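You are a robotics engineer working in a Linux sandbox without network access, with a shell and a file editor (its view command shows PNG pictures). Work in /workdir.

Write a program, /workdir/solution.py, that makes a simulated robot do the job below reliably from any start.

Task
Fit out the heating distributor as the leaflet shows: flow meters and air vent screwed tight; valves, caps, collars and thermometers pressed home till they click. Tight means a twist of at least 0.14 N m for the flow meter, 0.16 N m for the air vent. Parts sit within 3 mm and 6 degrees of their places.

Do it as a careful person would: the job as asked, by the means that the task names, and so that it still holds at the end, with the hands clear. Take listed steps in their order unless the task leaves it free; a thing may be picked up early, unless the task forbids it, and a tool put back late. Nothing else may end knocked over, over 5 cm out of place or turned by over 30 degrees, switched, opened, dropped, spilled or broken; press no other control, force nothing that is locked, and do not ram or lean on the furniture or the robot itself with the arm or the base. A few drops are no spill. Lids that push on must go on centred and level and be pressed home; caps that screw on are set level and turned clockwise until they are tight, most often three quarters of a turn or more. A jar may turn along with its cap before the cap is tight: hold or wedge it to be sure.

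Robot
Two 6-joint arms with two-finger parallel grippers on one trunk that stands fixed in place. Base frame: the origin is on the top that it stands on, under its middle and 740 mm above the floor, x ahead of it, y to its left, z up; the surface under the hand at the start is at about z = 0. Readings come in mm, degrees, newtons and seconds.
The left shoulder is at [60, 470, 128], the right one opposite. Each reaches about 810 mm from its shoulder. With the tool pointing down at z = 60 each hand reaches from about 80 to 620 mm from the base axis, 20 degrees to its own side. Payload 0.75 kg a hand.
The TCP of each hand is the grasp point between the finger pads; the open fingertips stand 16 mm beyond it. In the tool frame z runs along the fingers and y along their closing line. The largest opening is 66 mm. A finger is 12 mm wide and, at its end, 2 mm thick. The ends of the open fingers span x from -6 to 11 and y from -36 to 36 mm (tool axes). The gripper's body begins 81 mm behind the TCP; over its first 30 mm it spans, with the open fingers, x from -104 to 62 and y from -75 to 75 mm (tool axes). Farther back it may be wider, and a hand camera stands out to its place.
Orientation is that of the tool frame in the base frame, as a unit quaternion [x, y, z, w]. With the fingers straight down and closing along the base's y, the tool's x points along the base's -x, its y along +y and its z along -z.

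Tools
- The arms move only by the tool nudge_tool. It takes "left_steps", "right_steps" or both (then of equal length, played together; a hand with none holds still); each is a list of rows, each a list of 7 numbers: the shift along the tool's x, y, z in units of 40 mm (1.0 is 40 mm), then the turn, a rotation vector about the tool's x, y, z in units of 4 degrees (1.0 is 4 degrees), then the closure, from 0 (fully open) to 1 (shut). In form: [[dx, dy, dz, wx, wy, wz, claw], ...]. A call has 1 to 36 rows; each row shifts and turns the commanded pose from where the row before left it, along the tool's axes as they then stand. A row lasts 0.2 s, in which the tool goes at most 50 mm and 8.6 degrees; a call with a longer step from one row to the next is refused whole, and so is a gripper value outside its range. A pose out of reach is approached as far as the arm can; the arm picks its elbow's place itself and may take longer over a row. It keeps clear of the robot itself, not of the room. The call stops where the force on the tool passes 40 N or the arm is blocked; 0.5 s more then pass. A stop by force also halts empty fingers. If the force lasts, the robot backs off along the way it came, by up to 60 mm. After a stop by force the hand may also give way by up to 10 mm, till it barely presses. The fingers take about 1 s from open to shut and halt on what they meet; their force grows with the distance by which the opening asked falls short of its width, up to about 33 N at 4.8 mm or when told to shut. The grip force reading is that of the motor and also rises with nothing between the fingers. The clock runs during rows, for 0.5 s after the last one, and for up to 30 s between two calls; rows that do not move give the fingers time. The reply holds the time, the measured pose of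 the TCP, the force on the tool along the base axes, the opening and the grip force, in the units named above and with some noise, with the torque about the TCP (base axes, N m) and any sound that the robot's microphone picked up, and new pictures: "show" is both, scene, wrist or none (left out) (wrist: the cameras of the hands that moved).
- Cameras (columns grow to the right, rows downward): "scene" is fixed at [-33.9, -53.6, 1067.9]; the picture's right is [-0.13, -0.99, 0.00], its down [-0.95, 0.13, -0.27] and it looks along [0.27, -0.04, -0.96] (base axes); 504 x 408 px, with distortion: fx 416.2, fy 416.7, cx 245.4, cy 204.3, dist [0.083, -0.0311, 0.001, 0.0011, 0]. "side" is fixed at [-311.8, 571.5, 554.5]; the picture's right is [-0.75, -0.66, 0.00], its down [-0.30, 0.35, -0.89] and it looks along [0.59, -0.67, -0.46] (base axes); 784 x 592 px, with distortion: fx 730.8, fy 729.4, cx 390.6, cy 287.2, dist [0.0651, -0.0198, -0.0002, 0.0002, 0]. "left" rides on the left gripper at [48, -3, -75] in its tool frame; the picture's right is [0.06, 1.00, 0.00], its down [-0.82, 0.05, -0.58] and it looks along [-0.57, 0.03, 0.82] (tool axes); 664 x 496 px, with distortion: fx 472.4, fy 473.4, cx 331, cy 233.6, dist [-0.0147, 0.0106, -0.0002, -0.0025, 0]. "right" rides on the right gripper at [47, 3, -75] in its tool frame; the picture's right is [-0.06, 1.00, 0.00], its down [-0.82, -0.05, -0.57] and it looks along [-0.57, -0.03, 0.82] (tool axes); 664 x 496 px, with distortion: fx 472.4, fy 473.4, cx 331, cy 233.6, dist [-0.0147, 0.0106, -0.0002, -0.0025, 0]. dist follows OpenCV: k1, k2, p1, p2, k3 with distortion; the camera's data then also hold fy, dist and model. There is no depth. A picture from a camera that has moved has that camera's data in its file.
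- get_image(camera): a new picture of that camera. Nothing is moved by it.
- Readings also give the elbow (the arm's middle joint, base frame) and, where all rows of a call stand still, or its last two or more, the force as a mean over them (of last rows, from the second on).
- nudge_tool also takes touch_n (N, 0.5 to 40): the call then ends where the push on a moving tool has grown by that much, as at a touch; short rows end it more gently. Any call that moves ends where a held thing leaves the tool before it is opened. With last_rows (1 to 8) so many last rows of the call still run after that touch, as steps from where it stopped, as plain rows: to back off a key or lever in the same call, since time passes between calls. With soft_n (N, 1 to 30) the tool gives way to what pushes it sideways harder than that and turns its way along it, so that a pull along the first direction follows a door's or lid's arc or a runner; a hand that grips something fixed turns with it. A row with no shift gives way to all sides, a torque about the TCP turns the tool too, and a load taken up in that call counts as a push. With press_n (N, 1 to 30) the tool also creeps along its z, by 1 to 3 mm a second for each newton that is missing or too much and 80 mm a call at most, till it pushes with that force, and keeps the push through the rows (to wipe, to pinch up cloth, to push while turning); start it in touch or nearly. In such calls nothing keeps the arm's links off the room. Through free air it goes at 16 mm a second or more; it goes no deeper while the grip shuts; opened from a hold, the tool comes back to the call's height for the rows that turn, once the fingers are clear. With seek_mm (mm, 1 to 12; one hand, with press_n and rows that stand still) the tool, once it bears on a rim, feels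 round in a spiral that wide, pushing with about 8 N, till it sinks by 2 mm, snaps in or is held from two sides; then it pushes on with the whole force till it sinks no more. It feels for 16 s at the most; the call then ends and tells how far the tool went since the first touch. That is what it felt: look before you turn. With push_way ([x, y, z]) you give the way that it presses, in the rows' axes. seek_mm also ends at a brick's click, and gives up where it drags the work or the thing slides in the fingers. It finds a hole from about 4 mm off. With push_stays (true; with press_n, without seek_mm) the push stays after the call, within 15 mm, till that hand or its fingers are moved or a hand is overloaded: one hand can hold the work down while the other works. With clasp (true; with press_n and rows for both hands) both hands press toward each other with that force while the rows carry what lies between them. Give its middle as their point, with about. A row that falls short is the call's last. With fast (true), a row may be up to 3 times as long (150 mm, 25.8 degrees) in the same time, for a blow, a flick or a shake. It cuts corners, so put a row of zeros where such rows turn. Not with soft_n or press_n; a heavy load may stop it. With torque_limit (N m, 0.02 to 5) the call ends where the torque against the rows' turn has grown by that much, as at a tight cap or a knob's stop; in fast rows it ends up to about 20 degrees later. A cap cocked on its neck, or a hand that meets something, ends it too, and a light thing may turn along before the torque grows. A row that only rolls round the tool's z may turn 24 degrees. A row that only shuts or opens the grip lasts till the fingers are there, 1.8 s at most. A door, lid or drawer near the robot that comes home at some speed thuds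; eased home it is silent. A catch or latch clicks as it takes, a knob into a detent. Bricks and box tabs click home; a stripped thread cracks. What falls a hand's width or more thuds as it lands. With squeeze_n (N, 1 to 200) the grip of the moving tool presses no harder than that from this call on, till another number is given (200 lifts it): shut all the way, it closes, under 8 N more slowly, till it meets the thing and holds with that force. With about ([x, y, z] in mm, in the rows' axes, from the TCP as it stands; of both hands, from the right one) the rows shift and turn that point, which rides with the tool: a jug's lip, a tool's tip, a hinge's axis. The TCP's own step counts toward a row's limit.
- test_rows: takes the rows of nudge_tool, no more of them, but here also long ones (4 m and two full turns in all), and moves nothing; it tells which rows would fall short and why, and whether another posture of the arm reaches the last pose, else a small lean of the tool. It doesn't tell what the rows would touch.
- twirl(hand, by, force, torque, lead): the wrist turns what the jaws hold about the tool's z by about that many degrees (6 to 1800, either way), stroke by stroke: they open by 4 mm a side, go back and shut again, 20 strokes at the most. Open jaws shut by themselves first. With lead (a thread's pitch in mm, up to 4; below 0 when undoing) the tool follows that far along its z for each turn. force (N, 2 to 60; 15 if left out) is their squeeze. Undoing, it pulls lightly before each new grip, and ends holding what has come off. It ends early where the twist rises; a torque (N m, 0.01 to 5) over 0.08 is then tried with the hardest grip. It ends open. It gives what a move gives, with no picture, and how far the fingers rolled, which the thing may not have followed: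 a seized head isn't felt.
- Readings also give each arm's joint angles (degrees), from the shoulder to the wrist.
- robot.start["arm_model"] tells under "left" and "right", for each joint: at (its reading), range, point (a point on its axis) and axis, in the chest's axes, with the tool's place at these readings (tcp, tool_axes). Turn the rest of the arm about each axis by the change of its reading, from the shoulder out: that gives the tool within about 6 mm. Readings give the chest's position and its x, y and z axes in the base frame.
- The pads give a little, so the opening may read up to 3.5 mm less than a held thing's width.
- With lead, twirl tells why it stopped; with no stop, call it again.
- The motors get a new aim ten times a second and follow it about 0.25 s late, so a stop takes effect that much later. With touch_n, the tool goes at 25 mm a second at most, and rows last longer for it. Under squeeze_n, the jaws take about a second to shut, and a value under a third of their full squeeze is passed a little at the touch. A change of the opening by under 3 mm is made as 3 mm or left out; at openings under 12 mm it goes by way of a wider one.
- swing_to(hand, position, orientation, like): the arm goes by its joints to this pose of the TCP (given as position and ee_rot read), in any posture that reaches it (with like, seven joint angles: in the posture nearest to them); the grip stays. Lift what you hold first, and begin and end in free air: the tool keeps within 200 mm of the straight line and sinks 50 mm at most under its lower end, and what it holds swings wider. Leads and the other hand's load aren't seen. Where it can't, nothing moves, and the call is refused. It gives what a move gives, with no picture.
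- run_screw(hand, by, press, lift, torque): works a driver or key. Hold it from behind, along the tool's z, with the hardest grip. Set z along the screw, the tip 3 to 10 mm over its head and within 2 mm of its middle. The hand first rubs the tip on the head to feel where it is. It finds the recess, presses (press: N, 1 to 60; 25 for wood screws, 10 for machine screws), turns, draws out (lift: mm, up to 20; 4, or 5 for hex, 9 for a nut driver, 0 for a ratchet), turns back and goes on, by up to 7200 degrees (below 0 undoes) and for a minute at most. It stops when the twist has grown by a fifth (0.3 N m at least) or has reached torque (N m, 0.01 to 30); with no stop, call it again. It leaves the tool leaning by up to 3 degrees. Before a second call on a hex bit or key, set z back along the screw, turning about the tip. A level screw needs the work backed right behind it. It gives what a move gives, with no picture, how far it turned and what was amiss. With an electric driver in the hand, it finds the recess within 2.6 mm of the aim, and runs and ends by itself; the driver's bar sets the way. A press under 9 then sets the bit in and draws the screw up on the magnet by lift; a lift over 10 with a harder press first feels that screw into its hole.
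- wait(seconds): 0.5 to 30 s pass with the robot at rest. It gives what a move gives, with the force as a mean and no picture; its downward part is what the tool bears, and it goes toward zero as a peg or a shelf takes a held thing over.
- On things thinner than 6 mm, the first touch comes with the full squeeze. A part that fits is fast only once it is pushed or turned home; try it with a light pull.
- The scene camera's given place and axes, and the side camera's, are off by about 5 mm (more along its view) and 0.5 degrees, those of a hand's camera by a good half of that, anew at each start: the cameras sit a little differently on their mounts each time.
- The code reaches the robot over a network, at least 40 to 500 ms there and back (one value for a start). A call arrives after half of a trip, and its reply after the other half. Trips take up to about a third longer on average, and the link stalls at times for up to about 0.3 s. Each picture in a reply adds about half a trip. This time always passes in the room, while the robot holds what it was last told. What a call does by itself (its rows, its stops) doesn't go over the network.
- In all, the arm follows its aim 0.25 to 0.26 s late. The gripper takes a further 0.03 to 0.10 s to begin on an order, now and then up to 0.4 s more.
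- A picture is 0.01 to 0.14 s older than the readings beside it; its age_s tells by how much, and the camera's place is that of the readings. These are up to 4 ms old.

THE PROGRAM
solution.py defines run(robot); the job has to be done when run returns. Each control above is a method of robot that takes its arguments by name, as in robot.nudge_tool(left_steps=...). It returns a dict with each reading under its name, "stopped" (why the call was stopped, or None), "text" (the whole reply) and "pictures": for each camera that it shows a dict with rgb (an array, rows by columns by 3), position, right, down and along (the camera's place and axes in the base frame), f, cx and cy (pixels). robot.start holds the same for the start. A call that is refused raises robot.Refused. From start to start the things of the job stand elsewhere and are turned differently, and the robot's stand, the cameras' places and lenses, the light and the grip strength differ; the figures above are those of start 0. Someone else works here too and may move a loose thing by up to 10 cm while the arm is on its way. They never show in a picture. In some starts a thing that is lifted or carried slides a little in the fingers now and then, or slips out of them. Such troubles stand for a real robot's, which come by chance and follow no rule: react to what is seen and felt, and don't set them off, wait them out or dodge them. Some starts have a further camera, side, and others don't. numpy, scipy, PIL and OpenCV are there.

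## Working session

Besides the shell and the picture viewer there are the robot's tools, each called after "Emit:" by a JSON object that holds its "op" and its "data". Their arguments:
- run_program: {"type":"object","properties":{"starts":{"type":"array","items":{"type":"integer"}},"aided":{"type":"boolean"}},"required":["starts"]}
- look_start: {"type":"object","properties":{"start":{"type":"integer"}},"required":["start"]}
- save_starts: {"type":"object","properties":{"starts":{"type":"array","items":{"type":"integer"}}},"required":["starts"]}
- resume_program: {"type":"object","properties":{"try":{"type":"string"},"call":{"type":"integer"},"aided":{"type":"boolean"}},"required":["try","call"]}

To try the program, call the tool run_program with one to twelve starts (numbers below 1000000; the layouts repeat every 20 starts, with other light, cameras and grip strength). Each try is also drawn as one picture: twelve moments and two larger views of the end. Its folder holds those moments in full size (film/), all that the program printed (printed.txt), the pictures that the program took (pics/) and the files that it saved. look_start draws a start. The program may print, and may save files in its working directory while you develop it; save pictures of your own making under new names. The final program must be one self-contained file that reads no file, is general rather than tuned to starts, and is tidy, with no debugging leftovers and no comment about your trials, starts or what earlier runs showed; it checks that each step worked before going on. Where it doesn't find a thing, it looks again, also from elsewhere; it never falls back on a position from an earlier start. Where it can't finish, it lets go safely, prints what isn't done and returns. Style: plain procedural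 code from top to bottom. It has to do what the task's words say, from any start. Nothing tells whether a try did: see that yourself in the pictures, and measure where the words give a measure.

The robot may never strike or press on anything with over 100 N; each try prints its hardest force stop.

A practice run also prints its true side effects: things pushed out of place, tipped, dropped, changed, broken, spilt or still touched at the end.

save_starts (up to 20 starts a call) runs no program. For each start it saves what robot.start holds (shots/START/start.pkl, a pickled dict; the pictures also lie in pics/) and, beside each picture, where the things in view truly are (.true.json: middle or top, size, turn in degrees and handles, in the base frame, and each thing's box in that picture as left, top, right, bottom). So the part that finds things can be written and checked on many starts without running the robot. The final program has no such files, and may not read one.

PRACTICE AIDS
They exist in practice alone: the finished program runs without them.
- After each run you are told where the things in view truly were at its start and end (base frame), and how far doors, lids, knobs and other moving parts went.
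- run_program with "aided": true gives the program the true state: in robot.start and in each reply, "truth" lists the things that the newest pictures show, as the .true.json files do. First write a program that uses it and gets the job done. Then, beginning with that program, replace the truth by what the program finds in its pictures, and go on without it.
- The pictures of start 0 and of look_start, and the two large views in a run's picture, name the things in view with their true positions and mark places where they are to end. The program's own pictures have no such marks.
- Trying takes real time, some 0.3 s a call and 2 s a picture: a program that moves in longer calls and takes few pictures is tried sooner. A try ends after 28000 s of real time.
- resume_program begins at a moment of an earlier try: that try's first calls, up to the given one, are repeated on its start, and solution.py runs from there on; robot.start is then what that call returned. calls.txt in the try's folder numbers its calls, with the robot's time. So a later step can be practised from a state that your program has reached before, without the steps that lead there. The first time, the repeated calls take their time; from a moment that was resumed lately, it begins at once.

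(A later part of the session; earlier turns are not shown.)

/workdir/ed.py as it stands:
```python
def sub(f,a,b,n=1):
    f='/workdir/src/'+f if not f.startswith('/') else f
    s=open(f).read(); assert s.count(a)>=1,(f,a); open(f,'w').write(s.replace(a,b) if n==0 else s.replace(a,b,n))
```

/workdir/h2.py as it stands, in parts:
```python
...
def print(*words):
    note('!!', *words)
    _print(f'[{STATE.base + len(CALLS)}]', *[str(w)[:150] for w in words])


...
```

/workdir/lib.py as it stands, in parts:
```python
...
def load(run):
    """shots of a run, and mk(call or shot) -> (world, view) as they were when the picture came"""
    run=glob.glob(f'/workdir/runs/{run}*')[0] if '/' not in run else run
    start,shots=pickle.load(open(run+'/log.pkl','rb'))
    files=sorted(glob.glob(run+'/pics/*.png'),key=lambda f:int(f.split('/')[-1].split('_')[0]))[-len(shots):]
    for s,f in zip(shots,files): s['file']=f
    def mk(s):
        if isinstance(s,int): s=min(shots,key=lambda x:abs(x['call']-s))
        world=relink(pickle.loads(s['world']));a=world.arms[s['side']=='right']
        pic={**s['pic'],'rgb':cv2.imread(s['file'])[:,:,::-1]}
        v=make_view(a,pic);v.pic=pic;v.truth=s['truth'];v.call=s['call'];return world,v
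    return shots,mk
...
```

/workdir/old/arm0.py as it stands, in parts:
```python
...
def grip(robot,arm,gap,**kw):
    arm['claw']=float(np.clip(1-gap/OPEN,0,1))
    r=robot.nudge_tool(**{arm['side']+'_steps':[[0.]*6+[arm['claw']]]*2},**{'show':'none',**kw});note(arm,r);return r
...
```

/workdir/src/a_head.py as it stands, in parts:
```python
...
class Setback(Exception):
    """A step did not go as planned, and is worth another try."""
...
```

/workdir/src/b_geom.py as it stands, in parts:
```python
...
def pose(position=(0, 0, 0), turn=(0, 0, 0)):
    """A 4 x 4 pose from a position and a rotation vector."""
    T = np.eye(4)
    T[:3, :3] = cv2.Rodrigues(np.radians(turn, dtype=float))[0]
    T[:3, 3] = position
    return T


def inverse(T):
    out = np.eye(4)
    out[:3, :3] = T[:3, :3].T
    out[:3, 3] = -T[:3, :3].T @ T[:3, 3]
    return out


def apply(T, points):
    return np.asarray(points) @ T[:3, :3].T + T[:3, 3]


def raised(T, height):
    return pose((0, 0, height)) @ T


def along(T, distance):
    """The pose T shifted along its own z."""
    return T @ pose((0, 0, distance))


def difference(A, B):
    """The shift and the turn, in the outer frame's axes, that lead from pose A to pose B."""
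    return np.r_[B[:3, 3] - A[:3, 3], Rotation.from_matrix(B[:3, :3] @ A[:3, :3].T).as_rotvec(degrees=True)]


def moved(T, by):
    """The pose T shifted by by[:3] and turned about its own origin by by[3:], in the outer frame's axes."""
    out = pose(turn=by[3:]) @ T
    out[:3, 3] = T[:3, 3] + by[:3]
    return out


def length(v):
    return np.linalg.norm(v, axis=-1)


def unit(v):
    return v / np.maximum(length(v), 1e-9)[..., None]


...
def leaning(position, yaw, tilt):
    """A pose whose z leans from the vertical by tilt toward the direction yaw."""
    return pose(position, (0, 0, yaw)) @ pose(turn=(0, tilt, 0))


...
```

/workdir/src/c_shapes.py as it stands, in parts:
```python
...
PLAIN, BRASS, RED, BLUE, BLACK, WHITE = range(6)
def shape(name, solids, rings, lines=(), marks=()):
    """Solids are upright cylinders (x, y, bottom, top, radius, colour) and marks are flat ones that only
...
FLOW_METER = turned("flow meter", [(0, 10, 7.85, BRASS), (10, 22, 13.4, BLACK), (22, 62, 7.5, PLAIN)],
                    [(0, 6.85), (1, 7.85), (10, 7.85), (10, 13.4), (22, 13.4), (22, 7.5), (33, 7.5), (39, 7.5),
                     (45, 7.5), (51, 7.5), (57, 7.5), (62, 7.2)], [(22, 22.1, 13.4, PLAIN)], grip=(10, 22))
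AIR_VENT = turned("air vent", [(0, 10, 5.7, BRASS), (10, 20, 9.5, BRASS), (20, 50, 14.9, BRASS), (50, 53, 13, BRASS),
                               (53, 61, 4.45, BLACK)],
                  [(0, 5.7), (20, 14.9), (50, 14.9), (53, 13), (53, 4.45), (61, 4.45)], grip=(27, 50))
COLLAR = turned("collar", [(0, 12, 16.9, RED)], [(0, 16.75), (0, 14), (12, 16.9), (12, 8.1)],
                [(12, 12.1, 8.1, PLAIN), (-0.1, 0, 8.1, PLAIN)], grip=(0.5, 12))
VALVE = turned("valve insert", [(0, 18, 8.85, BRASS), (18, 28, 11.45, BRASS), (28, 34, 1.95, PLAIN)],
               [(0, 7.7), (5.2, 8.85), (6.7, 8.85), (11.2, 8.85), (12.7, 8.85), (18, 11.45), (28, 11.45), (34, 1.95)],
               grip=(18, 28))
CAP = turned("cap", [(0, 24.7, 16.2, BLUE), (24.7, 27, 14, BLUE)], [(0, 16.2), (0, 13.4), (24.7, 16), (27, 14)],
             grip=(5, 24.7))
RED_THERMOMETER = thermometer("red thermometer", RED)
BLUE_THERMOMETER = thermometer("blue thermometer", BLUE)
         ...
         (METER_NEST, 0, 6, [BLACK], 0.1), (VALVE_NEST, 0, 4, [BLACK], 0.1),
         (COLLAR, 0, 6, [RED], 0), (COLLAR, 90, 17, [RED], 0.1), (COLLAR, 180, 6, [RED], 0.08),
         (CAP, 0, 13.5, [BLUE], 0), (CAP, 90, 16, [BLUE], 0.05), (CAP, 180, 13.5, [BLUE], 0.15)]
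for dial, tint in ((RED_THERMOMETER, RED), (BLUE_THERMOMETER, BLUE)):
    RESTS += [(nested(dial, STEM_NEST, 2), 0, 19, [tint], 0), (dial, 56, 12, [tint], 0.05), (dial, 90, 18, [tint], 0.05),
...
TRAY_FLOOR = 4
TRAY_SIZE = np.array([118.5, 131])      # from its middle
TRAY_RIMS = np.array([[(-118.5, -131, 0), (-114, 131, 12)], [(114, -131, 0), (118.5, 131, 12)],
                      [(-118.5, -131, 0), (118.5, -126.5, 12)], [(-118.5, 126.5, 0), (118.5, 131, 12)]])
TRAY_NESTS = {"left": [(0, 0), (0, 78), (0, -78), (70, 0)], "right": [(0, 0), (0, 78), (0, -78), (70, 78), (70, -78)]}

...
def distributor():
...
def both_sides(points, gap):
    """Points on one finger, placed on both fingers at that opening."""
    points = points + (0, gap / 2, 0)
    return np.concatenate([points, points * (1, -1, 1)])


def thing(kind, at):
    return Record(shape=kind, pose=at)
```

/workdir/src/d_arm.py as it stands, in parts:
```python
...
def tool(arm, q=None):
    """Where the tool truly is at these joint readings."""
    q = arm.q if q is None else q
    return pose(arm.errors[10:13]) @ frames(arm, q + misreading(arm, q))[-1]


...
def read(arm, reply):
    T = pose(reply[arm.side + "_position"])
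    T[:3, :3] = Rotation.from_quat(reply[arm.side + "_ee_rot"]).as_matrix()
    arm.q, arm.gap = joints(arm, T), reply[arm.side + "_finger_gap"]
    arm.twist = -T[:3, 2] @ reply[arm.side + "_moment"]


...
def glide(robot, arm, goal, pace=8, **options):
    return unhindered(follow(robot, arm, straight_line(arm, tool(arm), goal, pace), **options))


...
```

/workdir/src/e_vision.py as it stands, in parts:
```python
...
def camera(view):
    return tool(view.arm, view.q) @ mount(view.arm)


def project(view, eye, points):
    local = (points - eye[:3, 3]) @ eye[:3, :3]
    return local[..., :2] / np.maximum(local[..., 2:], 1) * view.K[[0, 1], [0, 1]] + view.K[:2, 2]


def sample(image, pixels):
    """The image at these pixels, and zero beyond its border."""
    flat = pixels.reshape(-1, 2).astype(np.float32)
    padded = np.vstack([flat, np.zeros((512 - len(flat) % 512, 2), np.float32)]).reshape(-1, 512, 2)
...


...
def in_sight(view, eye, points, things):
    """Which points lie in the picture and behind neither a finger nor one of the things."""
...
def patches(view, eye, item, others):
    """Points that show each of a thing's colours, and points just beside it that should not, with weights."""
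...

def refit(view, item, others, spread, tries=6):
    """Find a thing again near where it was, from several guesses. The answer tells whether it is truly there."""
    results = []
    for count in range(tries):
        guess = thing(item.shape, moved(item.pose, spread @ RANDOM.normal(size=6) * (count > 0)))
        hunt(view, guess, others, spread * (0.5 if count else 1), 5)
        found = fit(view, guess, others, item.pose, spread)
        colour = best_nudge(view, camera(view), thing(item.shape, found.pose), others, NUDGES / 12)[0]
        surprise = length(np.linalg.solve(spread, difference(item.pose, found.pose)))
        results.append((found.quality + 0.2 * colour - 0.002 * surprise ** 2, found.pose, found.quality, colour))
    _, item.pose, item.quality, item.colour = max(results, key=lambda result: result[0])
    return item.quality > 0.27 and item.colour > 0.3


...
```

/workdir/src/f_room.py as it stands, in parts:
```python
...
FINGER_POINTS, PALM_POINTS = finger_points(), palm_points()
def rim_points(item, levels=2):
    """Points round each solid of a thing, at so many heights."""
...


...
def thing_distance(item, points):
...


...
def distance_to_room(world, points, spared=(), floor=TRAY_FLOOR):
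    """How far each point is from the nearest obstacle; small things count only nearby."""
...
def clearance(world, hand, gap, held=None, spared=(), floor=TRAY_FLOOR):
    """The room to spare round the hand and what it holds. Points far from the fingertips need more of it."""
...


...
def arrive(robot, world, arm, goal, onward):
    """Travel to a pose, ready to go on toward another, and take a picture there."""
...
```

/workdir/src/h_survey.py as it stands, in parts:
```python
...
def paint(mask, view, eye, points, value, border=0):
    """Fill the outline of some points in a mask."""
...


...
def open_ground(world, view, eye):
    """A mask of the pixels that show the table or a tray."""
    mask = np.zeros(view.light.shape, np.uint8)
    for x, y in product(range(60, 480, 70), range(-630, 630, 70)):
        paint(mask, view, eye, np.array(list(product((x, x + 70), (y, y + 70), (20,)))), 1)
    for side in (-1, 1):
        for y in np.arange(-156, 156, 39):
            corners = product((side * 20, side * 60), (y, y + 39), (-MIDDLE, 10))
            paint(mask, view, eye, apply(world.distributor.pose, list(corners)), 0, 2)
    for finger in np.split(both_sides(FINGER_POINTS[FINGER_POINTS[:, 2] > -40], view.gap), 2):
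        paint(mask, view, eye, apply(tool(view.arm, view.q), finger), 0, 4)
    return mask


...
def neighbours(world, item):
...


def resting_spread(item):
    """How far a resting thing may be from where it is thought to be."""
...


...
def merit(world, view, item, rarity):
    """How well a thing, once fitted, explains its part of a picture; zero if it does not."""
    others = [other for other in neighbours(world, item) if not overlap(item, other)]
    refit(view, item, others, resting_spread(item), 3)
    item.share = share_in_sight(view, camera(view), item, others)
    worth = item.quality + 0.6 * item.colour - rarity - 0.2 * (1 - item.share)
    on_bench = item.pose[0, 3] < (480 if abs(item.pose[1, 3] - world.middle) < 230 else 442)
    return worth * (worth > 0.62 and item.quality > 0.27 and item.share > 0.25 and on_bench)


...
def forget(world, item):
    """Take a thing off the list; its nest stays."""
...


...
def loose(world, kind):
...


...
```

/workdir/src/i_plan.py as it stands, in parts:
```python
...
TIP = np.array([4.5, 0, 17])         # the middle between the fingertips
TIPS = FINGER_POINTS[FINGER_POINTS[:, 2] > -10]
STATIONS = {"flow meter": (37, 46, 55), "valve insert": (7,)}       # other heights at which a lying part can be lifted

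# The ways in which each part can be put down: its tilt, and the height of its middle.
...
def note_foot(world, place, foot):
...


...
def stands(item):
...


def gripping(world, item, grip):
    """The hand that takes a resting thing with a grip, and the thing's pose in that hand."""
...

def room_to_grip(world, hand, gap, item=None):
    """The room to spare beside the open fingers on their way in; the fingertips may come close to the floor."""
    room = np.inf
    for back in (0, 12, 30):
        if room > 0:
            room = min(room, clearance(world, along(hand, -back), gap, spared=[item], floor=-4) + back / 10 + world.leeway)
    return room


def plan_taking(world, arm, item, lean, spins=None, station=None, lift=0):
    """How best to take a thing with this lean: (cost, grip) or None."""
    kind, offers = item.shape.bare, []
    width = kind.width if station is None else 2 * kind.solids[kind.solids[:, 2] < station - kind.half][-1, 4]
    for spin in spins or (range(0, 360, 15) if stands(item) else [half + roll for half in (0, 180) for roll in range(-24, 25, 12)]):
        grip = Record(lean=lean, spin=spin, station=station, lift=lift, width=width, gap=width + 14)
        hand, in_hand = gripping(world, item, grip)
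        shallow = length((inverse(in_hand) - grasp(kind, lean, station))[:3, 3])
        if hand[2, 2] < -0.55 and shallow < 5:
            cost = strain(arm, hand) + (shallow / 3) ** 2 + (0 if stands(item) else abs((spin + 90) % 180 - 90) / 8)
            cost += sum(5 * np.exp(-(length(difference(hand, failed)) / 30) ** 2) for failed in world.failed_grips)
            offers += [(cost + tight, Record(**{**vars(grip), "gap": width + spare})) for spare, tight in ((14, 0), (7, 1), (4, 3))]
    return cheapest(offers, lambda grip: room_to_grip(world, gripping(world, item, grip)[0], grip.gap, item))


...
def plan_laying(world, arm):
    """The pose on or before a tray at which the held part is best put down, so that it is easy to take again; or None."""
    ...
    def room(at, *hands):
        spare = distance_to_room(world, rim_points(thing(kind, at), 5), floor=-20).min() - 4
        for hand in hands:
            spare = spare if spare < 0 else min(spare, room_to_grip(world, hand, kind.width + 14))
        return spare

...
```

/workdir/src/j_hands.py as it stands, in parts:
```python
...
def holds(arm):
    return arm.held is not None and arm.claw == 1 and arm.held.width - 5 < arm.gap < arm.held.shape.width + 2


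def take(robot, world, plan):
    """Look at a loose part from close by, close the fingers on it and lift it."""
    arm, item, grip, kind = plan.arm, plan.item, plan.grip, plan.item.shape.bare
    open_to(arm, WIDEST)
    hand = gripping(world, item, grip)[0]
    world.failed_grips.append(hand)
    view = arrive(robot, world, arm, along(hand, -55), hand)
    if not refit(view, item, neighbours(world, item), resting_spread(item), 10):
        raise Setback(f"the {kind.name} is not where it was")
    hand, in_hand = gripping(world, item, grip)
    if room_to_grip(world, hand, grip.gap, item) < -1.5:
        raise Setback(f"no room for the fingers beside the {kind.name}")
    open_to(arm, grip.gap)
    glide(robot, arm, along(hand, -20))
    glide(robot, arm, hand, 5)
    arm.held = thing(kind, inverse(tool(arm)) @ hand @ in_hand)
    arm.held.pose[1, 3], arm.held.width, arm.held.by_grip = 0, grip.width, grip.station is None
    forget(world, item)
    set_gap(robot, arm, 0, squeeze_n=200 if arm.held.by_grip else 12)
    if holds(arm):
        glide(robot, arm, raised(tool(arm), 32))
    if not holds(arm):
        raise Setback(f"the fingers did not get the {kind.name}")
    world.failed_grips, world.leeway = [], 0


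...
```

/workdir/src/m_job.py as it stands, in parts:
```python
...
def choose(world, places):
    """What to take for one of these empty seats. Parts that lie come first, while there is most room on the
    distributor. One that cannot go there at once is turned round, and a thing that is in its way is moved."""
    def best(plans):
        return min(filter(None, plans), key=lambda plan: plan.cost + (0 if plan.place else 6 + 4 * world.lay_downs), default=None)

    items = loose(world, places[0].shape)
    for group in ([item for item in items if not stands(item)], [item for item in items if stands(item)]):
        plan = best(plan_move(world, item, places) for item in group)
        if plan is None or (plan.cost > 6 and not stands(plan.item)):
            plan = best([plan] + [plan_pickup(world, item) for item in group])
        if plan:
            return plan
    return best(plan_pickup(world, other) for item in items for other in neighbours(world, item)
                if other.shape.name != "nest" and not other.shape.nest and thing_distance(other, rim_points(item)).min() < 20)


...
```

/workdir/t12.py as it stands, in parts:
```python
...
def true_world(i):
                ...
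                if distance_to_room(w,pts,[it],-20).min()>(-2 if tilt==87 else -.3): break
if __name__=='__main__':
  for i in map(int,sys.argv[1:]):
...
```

View /workdir/v/a.png

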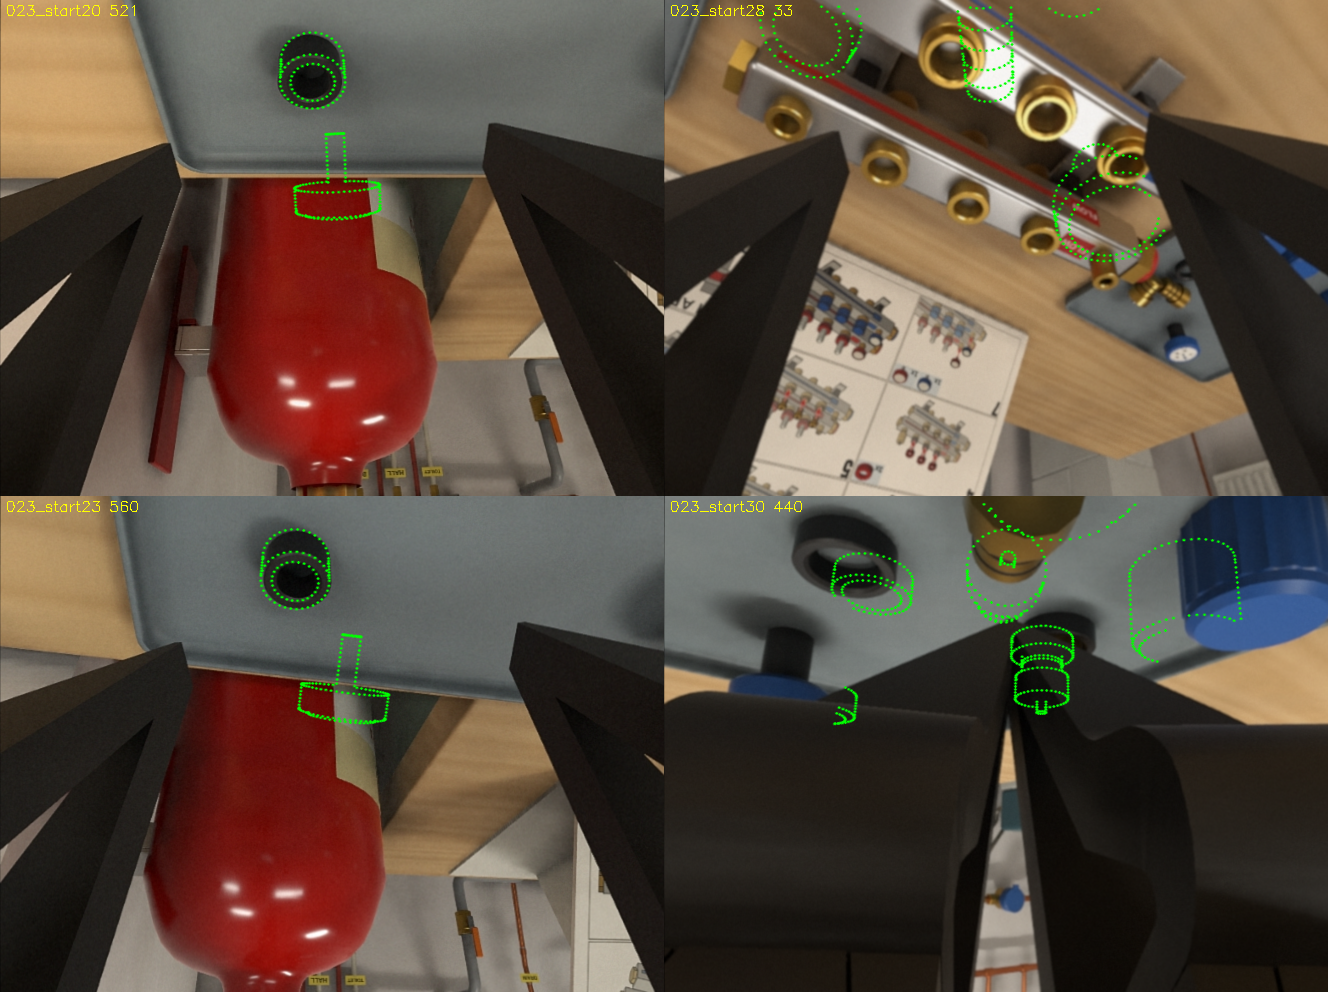

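```bash
cd /workdir; cat > e1.py <<'EOF'
from ed import sub
sub('c_shapes.py', '''TRAY_SIZE = np.array([118.5, 131])      # from its middle
TRAY_RIMS = np.array([[(-118.5, -131, 0), (-114, 131, 12)], [(114, -131, 0), (118.5, 131, 12)],
                      [(-118.5, -131, 0), (118.5, -126.5, 12)], [(-118.5, 126.5, 0), (118.5, 131, 12)]])
''', '''TRAY_SIZE = np.array([120, 131])      # from its middle
TRAY_RIMS = np.array([[(-120, -131, 0), (-116.5, 131, 12)], [(116.5, -131, 0), (120, 131, 12)],
                      [(-120, -131, 0), (120, -127.5, 12)], [(-120, 127.5, 0), (120, 131, 12)]])
''')
sub('c_shapes.py', 'grip=(5, 24.7))', 'grip=(10, 24.7))')
sub('c_shapes.py', '''         (COLLAR, 0, 6, [RED], 0), (COLLAR, 90, 17, [RED], 0.1), (COLLAR, 180, 6, [RED], 0.08),
         (CAP, 0, 13.5, [BLUE], 0), (CAP, 90, 16, [BLUE], 0.05), (CAP, 180, 13.5, [BLUE], 0.15)]
''', '''         (COLLAR, 0, 6, [RED], 0), (COLLAR, 18, 11, [RED], 0.1), (COLLAR, 90, 17, [RED], 0.1),
         (COLLAR, 162, 11, [RED], 0.15), (COLLAR, 180, 6, [RED], 0.08),
         (CAP, 0, 13.5, [BLUE], 0), (CAP, 24, 18, [BLUE], 0.1), (CAP, 90, 16, [BLUE], 0.05),
         (CAP, 156, 18, [BLUE], 0.1), (CAP, 180, 13.5, [BLUE], 0.05)]
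''')
sub('e_vision.py', '''def refit(view, item, others, spread, tries=6):''', '''def right_way_round(view, cap, others):
    """A cap's pose, turned end for end if need be: its open end is darker inside than on its rim."""
    eye, angles = camera(view), np.linspace(0, 2 * np.pi, 36, endpoint=False)
    facing = unit(eye[:3, 3] - cap.pose[:3, 3]) @ cap.pose[:3, 2]
    heights = np.full(36, np.sign(facing) * CAP.half)
    rim, inner = (apply(cap.pose, np.c_[r * np.cos(angles), r * np.sin(angles), heights]) for r in (14.6, 10))
    seen = in_sight(view, eye, rim, others) & in_sight(view, eye, inner, others)
    if abs(facing) < 0.42 or seen.sum() < 24:
        return cap.pose
    hollow = np.median((sample(view.light, project(view, eye, rim)) - sample(view.light, project(view, eye, inner)))[seen])
    return cap.pose @ pose(turn=(180, 0, 0)) if (hollow > 0.27 if facing > 0 else hollow < 0.12) else cap.pose


def refit(view, item, others, spread, tries=6):''')
sub('e_vision.py', '''    return item.quality > 0.27 and item.colour > 0.3
''', '''    if item.shape is CAP:
        item.pose = right_way_round(view, item, others)
    return item.quality > 0.27 and item.colour > 0.3
''')
sub('i_plan.py', '''def room_to_grip(world, hand, gap, item=None):
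    """The room to spare beside the open fingers on their way in; the fingertips may come close to the floor."""
    room = np.inf
    for back in (0, 12, 30):
        if room > 0:
            room = min(room, clearance(world, along(hand, -back), gap, spared=[item], floor=-4) + back / 10 + world.leeway)
    return room
''', '''def room_to_grip(world, hand, width, gap, item=None):
    """The room to spare beside the fingers as they come in and as they close; they may come close to the floor."""
    closing = np.vstack([both_sides(TIPS, opening) for opening in np.arange(width, gap, 3)])
    room = distance_to_room(world, apply(hand, closing), [item], -4).min() + world.leeway
    for back in (0, 12, 30):
        if room > 0:
            room = min(room, clearance(world, along(hand, -back), gap, spared=[item], floor=-4) + back / 10 + world.leeway)
    return room
''')
sub('i_plan.py', "gripping(world, item, grip)[0], grip.gap, item))", "gripping(world, item, grip)[0], width, grip.gap, item))")
sub('i_plan.py', "room_to_grip(world, hand, kind.width + 14)", "room_to_grip(world, hand, kind.width, kind.width + 14)")
sub('j_hands.py', '''    hand = gripping(world, item, grip)[0]
    world.failed_grips.append(hand)
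    view = arrive(robot, world, arm, along(hand, -55), hand)
    if not refit(view, item, neighbours(world, item), resting_spread(item), 10):
        raise Setback(f"the {kind.name} is not where it was")
    hand, in_hand = gripping(world, item, grip)
    if room_to_grip(world, hand, grip.gap, item) < -1.5:
''', '''    planned = gripping(world, item, grip)[0]
    world.failed_grips.append(planned)
    view = arrive(robot, world, arm, along(planned, -55), planned)
    there = refit(view, item, neighbours(world, item), resting_spread(item), 10)
    hand, in_hand = gripping(world, item, grip)
    if not there or length(difference(planned, hand)[3:]) > 25:
        raise Setback(f"the {kind.name} is not where it was")
    if room_to_grip(world, hand, grip.width, grip.gap, item) < -1.5:
''')
sub('j_hands.py', '''    return arm.held is not None and arm.claw == 1 and arm.held.width - 5 < arm.gap < arm.held.shape.width + 2
''', '''    """Whether the fingers are shut on the part, and on nothing besides it."""
    return arm.held is not None and arm.claw == 1 and arm.held.width - 5 < arm.gap < arm.held.width + arm.held.play
''')
sub('j_hands.py', '''    arm.held.pose[1, 3], arm.held.width, arm.held.by_grip = 0, grip.width, grip.station is None
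''', '''    arm.held.pose[1, 3], arm.held.width, arm.held.play, arm.held.by_grip = 0, grip.width, 0.3, grip.station is None
''')
sub('j_hands.py', '''    if holds(arm):
        glide(robot, arm, raised(tool(arm), 32))
''', '''    if holds(arm):
        arm.held.play = kind.width + 3 - grip.width       # once lifted, it may shift in the fingers
        glide(robot, arm, raised(tool(arm), 32))
''')
sub('h_survey.py', '''    for x, y in product(range(60, 480, 70), range(-630, 630, 70)):
        paint(mask, view, eye, np.array(list(product((x, x + 70), (y, y + 70), (20,)))), 1)
''', '''    for x, y in product(range(30, 500, 70), range(-630, 630, 70)):
        if x < 450 or abs(y + 35) < 210:
            paint(mask, view, eye, np.array(list(product((x, x + 70), (y, y + 70), (0,)))) + (0, world.middle, 0), 1)
''')
sub('h_survey.py', '''    return worth * (worth > 0.62 and item.quality > 0.27 and item.share > 0.25 and on_bench)
''', '''    too_pale = item.colour < 0.5 and bool(np.isin(item.shape.solids[:, 5], (RED, BLUE)).any())
    return worth * (worth > 0.62 and item.quality > 0.27 and item.share > 0.25 and on_bench and not too_pale)
''')
sub('m_job.py', '''    """What to take for one of these empty seats. Parts that lie come first, while there is most room on the
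    distributor. One that cannot go there at once is turned round, and a thing that is in its way is moved."""
''', '''    """What to take for one of these empty seats. Parts that lie come first, while there is most room on the
    distributor, and those that were missed twice come last. One that cannot go there at once is turned round,
    and a thing that is in its way is moved."""
    def rank(item):
        return sum(length(hand[:3, 3] - item.pose[:3, 3]) < 40 for hand in world.failed_grips) // 2, stands(item)

''')
sub('m_job.py', '''    for group in ([item for item in items if not stands(item)], [item for item in items if stands(item)]):
''', '''    for turn in sorted(set(map(rank, items))):
        group = [item for item in items if rank(item) == turn]
''')
s=open('lib.py').read()
s=s.replace("""    files=sorted(glob.glob(run+'/pics/*.png'),key=lambda f:int(f.split('/')[-1].split('_')[0]))[-len(shots):]
    for s,f in zip(shots,files): s['file']=f
""","""    files=sorted(glob.glob(run+'/pics/*.json'),key=lambda f:int(f.split('/')[-1].split('_')[0]))
    files=[(f[:-5]+'.png',json.load(open(f))) for f in files if 'true' not in f];k=0
    for s in shots:
        while length(np.array(files[k][1].get('position',(0,0,0)))-s['pic']['position'])>.06: k+=1
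        s['file']=files[k][0];k+=1
""")
open('lib.py','w').write(s)
EOF
python3 e1.py; cat runs/023_start28/pics/010_*.json | head -c 400; echo; grep -h -E "^ +(red|blue|cap|collar)" runs/023_start*/trace.txt | awk '{k=$1; c=substr($NF,2); if(c<0.66) a[k]=a[k]" "c"@"substr($(NF-6),1,6)} END{for(k in a) print k,a[k]}' | cut -c1-500; python3 t17.py 023_start28 33 023_start30 440
```

```text
cap  0.00@[279.9 0.00@[291.0 0.00@[270.5 0.00@[285.1 0.00@[354.5 0.00@[371.8 0.00@[271.5 0.00@[273.4 0.00@[286.8 0.00@[285.6 0.00@[375.1 0.00@[268.5 0.00@[358.3 0.00@[361.2 0.00@[267.2 0.00@[266.7
red  0.45@[438.9 0.45@[438.9 0.45@[439.7 0.45@[438.5 0.39@[439.8 0.63@[476.5 0.63@[472.3 0.63@[470.6 0.63@[469.9 0.63@[467.0 0.61@[463.0 0.64@[475.1cat: 'runs/023_start28/pics/010_*.json': No such file or directory
```

View /workdir/v/a.png

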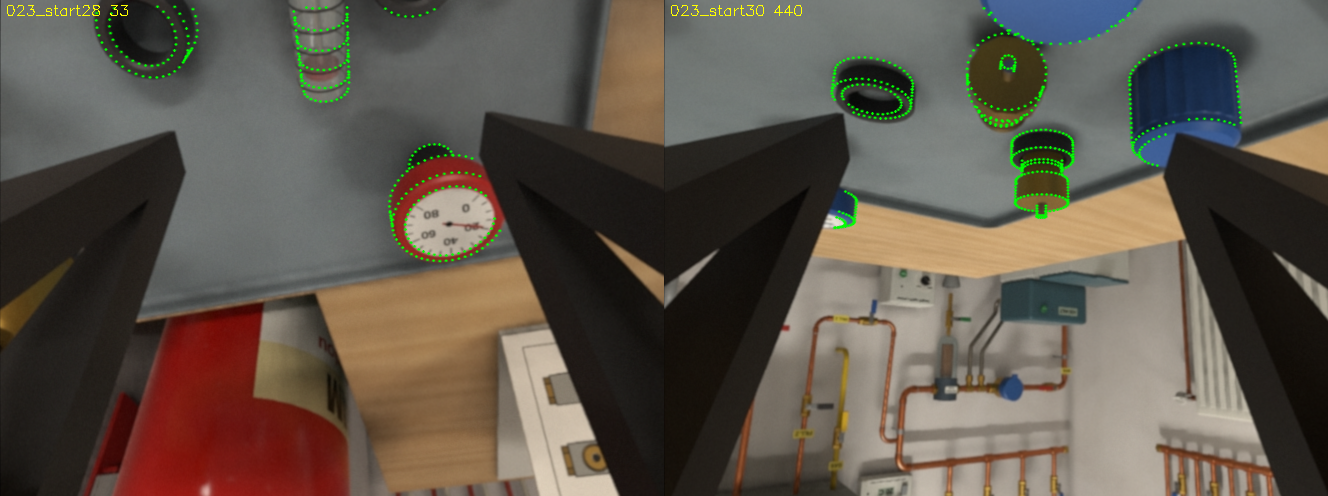

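```bash
cd /workdir; cat > e1.py <<'EOF'
from ed import sub
sub('e_vision.py', '''    return item.quality > 0.27 and item.colour > 0.3
''', '''    colours_hidden = len(patches(view, camera(view), item, others)[0]) == 0
    return item.quality > 0.27 and (item.colour > 0.3 or colours_hidden)
''')
EOF
python3 e1.py; sed -n 50,70p t12.py; cat > t35.py <<'EOF'
# planner stress: one part of a kind pushed against a rim / into a corner, in some rest
from t12 import *
def edge_case(w,rng,kind,tilt,height,corner):
    tray=w.trays[kind.tray]
    it=next(t for t in w.things if t.shape.bare is kind);forget(w,it)
    w.things=[t for t in w.things if t.shape.bare is not kind or forget(w,t)]
    w.things=[t for t in w.things if t.shape.bare is not kind]
    for k in range(300):
        at=leaning(apply(tray,(rng.uniform(-90,90),rng.uniform(-100,100),TRAY_FLOOR+height)),rng.uniform(0,360),tilt)
        it=thing(kind,at);L=apply(inverse(tray),rim_points(it,3));L=L[L[:,2]<16]
        sx,sy=rng.choice([-1,1],2);d=np.zeros(3);which=rng.integers(2)
        if corner or which: d[0]=sx*(116-rng.uniform(0,2)-(sx*L[:,0]).max())
        if corner or not which: d[1]=sy*(127-rng.uniform(0,2)-(sy*L[:,1]).max())
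        it.pose=pose(tray[:3,:3]@d)@at
        if min(thing_distance(o,rim_points(it,5)).min() for o in w.things)>1: break
    w.things.append(it);return it
if __name__=='__main__':
  cases=[(0,FLOW_METER,99,12),(1,AIR_VENT,90,15),(2,COLLAR,0,6),(2,COLLAR,180,6),(3,VALVE,81,12),(4,CAP,0,13.5),(4,CAP,90,16),(4,CAP,180,13.5),(5,RED_THERMOMETER,56,12),(6,BLUE_THERMOMETER,180,16.5)]
  for si,kind,tilt,height in [cases[int(a)] for a in sys.argv[2:]]:
   for corner in (0,1):
    res=[];t0=time.time()
    for i in range(int(sys.argv[1])):
        rng=np.random.default_rng(i+100*si+corner);w=true_world(i%20)
        for st in w.steps[:si]:
            for t in loose(w,st[0].shape): forget(w,t)
            for p in st: note_foot(w,p,p.home)
        it=edge_case(w,rng,kind,tilt,height,corner);out='';w.lay_downs=0
        for n in range(4):
            for w.leeway in (0,2,4):
                plan=choose(w,w.steps[si])
                if plan: break
            if not plan: out+=f'STUCK{apply(inverse(w.trays[kind.tray]),it.pose[:3,3])[:2].round().astype(int)}';break
            out+=('L%d'%w.leeway if w.leeway else '');w.leeway=0
            if plan.place: out+='ok';break
            out+='r' if plan.item.shape.bare is kind else 'o'
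            in_hand=gripping(w,plan.item,plan.grip)[1];forget(w,plan.item);plan.arm.held=thing(plan.item.shape.bare,in_hand);at=plan_laying(w,plan.arm);k=plan.arm.held.shape;plan.arm.held=None
            if at is None: out+='NOWHERE';break
            it=thing(k,at);w.things.append(it);w.lay_downs+=1
        res.append(out)
    print(kind.name,tilt,'corner' if corner else 'rim',' '.join(res),f'{time.time()-t0:.0f}s',flush=True)
EOF
(OMP_NUM_THREADS=1 timeout 560 python3 t35.py 10 0 1 2 3 4 > v/o1.txt 2>&1 &  OMP_NUM_THREADS=1 timeout 560 python3 t35.py 10 5 6 7 8 9 > v/o2.txt 2>&1; wait); cat v/o1.txt v/o2.txt
```

```text
                w.things.append(thing(kind,at))
                if sum('RELAY' in o for o in out)>6: break
    print(i,round(time.time()-t0),' | '.join(out),flush=True)
flow meter 99 rim rok rok L4rok rok L2rok L4rok ok ok L4rok L2rok 44s
flow meter 99 corner STUCK[  84 -108] STUCK[ 93 -96] L4rok L4rok L2rok rok STUCK[102 -95] L4rok L2rok STUCK[  84 -111] 51s
air vent 90 rim ok ok rok rok rok rok L2rok ok rok ok 17s
air vent 90 corner ok rok L4rrok ook ok L2rok ok STUCK[ 92 101] ok rok 35s
collar 0 rim ok ok ok ok ok ok ok ok ok ok 14s
collar 0 corner L2ok L2ok L2ok L2ok L2ok L2ok L2ok L2ok L2ok L2ok 92s
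collar 180 rim STUCK[98 33] rok rok rok rok L2rok rok rok rok rok 25s
collar 180 corner STUCK[ 98 110] L2rok L2rok L2rok L2rok L2rok STUCK[ 98 109] L2rok L2rok STUCK[ 98 110] 27s
valve insert 81 rim L4ok ok L2rok ok rok ok ok ok ok ok 15s
valve insert 81 corner rok rok rok rok ok rok ok rok rok rok 24s
cap 0 rim ok ok ok ok ok ok ok ok ok ok 14s
cap 0 corner ok ok ok ok ok ok ok ok ok ok 27s
cap 90 rim rok L4rok rok ok ok ok rok rok ok rok 26s
cap 90 corner rok L2rok ok ok ok rok rok rok rok rok 29s
cap 180 rim rok L2rok rok rok rok L2rok rok rok rok L2rok 33s
cap 180 corner L2rok L2rok L2rok L2rok L2rok L2rok L2rok STUCK[  98 -110] L2rok L2rok 35s
red thermometer 56 rim ok ok ok ok ok L4ok ok ok rok ok 19s
red thermometer 56 corner ok rok L2ok ok ok ok L2ok rok ok ok 23s
blue thermometer 180 rim rok rok rok rok rok rok rok rok rok rok 26s
blue thermometer 180 corner L2rok L2rok L4rok L2rok L2rok L2rok STUCK[  97 -108] L4rok L2rok L2rok 44s
```

```bash
cd /workdir; cat > e1.py <<'EOF'
from ed import sub
sub('i_plan.py', '''    closing = np.vstack([both_sides(TIPS, opening) for opening in np.arange(width, gap, 3)])
    room = distance_to_room(world, apply(hand, closing), [item], -4).min() + world.leeway
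''', '''    closing = np.vstack([both_sides(PADS, opening) for opening in np.arange(width, gap, 2.5)])
    room = distance_to_room(world, apply(hand, closing), [item], -4).min() + world.leeway / 4
''')
sub('i_plan.py', '''TIPS = FINGER_POINTS[FINGER_POINTS[:, 2] > -10]
''', '''TIPS = FINGER_POINTS[FINGER_POINTS[:, 2] > -10]
PADS = TIPS[TIPS[:, 1] < 2]          # their inner faces
''')
EOF
python3 e1.py; (OMP_NUM_THREADS=1 timeout 560 python3 t35.py 10 0 2 3 4 > v/o1.txt 2>&1 &  OMP_NUM_THREADS=1 timeout 560 python3 t35.py 10 1 6 7 8 9 > v/o2.txt 2>&1; wait); cat v/o1.txt v/o2.txt
```

```text
flow meter 99 rim rok rok L4rok rok L2rok STUCK[83 62] ok ok L4rok L2rok 40s
flow meter 99 corner STUCK[  84 -108] STUCK[ 93 -96] STUCK[99 95] L4rok L2rok rok STUCK[102 -95] L4rok L2rok STUCK[  84 -111] 50s
collar 0 rim ok ok ok ok ok ok ok ok ok ok 14s
collar 0 corner L2ok L2ok L2ok L2ok L2ok L2ok L2ok L2ok L2ok L4ok 64s
collar 180 rim STUCK[98 33] rok rok rok rok L2rok rok rok rok rok 22s
collar 180 corner STUCK[ 98 110] L4rok L2rok STUCK[  99 -110] STUCK[  99 -109] STUCK[ -99 -109] STUCK[ 98 109] L2rok L4rok STUCK[ 98 110] 23s
valve insert 81 rim STUCK[97 12] ok L2rok ok rok ok ok ok ok ok 19s
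valve insert 81 corner rok rok rok rok ok rok ok rok rok rok 29s
air vent 90 rim ok ok rok rok rok rok L2rok ok rok ok 19s
air vent 90 corner ok rok L4rrok ook ok L2rok ok STUCK[ 92 101] ok rok 37s
cap 90 rim rok STUCK[ 98 -23] rok ok ok ok rok rok ok rok 25s
cap 90 corner rok L2rok ok ok ok rok rok rok rok rok 29s
cap 180 rim rok L2rok rok rok rok L2rok rok rok rok L2rok 34s
cap 180 corner L2rok L4rok L2rok L2rok L2rok L2rok L2rok STUCK[  98 -110] L2rok L4rok 43s
red thermometer 56 rim ok ok ok ok ok L4ok ok ok rok ok 19s
red thermometer 56 corner ok rok L2ok ok ok ok L2ok rok ok ok 26s
blue thermometer 180 rim rok rok rok rok rok rok rok rok rok rok 26s
blue thermometer 180 corner L2rok L2rok L4rok L4rok L2rok L2rok STUCK[  97 -108] L4rok L2rok L2rok 51s
```

```bash
cd /workdir; ls; wc src/*; cat build.sh; cat resume.txt 2>/dev/null; nproc
```

```text
bak
build.sh
e1.py
ed.py
h0.py
h1.py
h2.py
k0.py
lib.py
mont.py
old
pics
pushes.sh
resume.txt
runs
shots
solution.py
src
start0
t1.py
t10.py
t11.py
t12.py
t13.py
t14.py
t15.py
t16.py
t17.py
t18.py
t19.py
t2.py
t20.py
t21.py
t22.py
t23.py
t24.py
t25.py
t26.py
t27.py
t3.py
t30.py
t31.py
t32.py
t33.py
t34.py
t35.py
t4.py
t5.py
t6.py
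t7.py
t8.py
t9.py
tr.sh
v
x1.py
x2.py
x3.py
x4.py
x5.py
x6.py
x7.py
x8.py
xc.py
   25   117   798 src/a_head.py
   72   254  1841 src/b_geom.py
  146  1123  8091 src/c_shapes.py
  203  1153  8549 src/d_arm.py
  259  1863 14181 src/e_vision.py
  164  1030  7922 src/f_room.py
  121   746  6439 src/g_calib.py
  169  1099  8607 src/h_survey.py
  188  1416 10339 src/i_plan.py
  188  1117  8645 src/j_hands.py
  197  1149  8688 src/k_fasten.py
  162   754  6585 src/m_job.py
 1894 11821 90685 total
#!/bin/sh
# build.sh [extra files] : concatenates the sources into solution.py
cd /workdir; cat src/[a-y]_*.py "$@" > solution.py
020_start14 349
2
```

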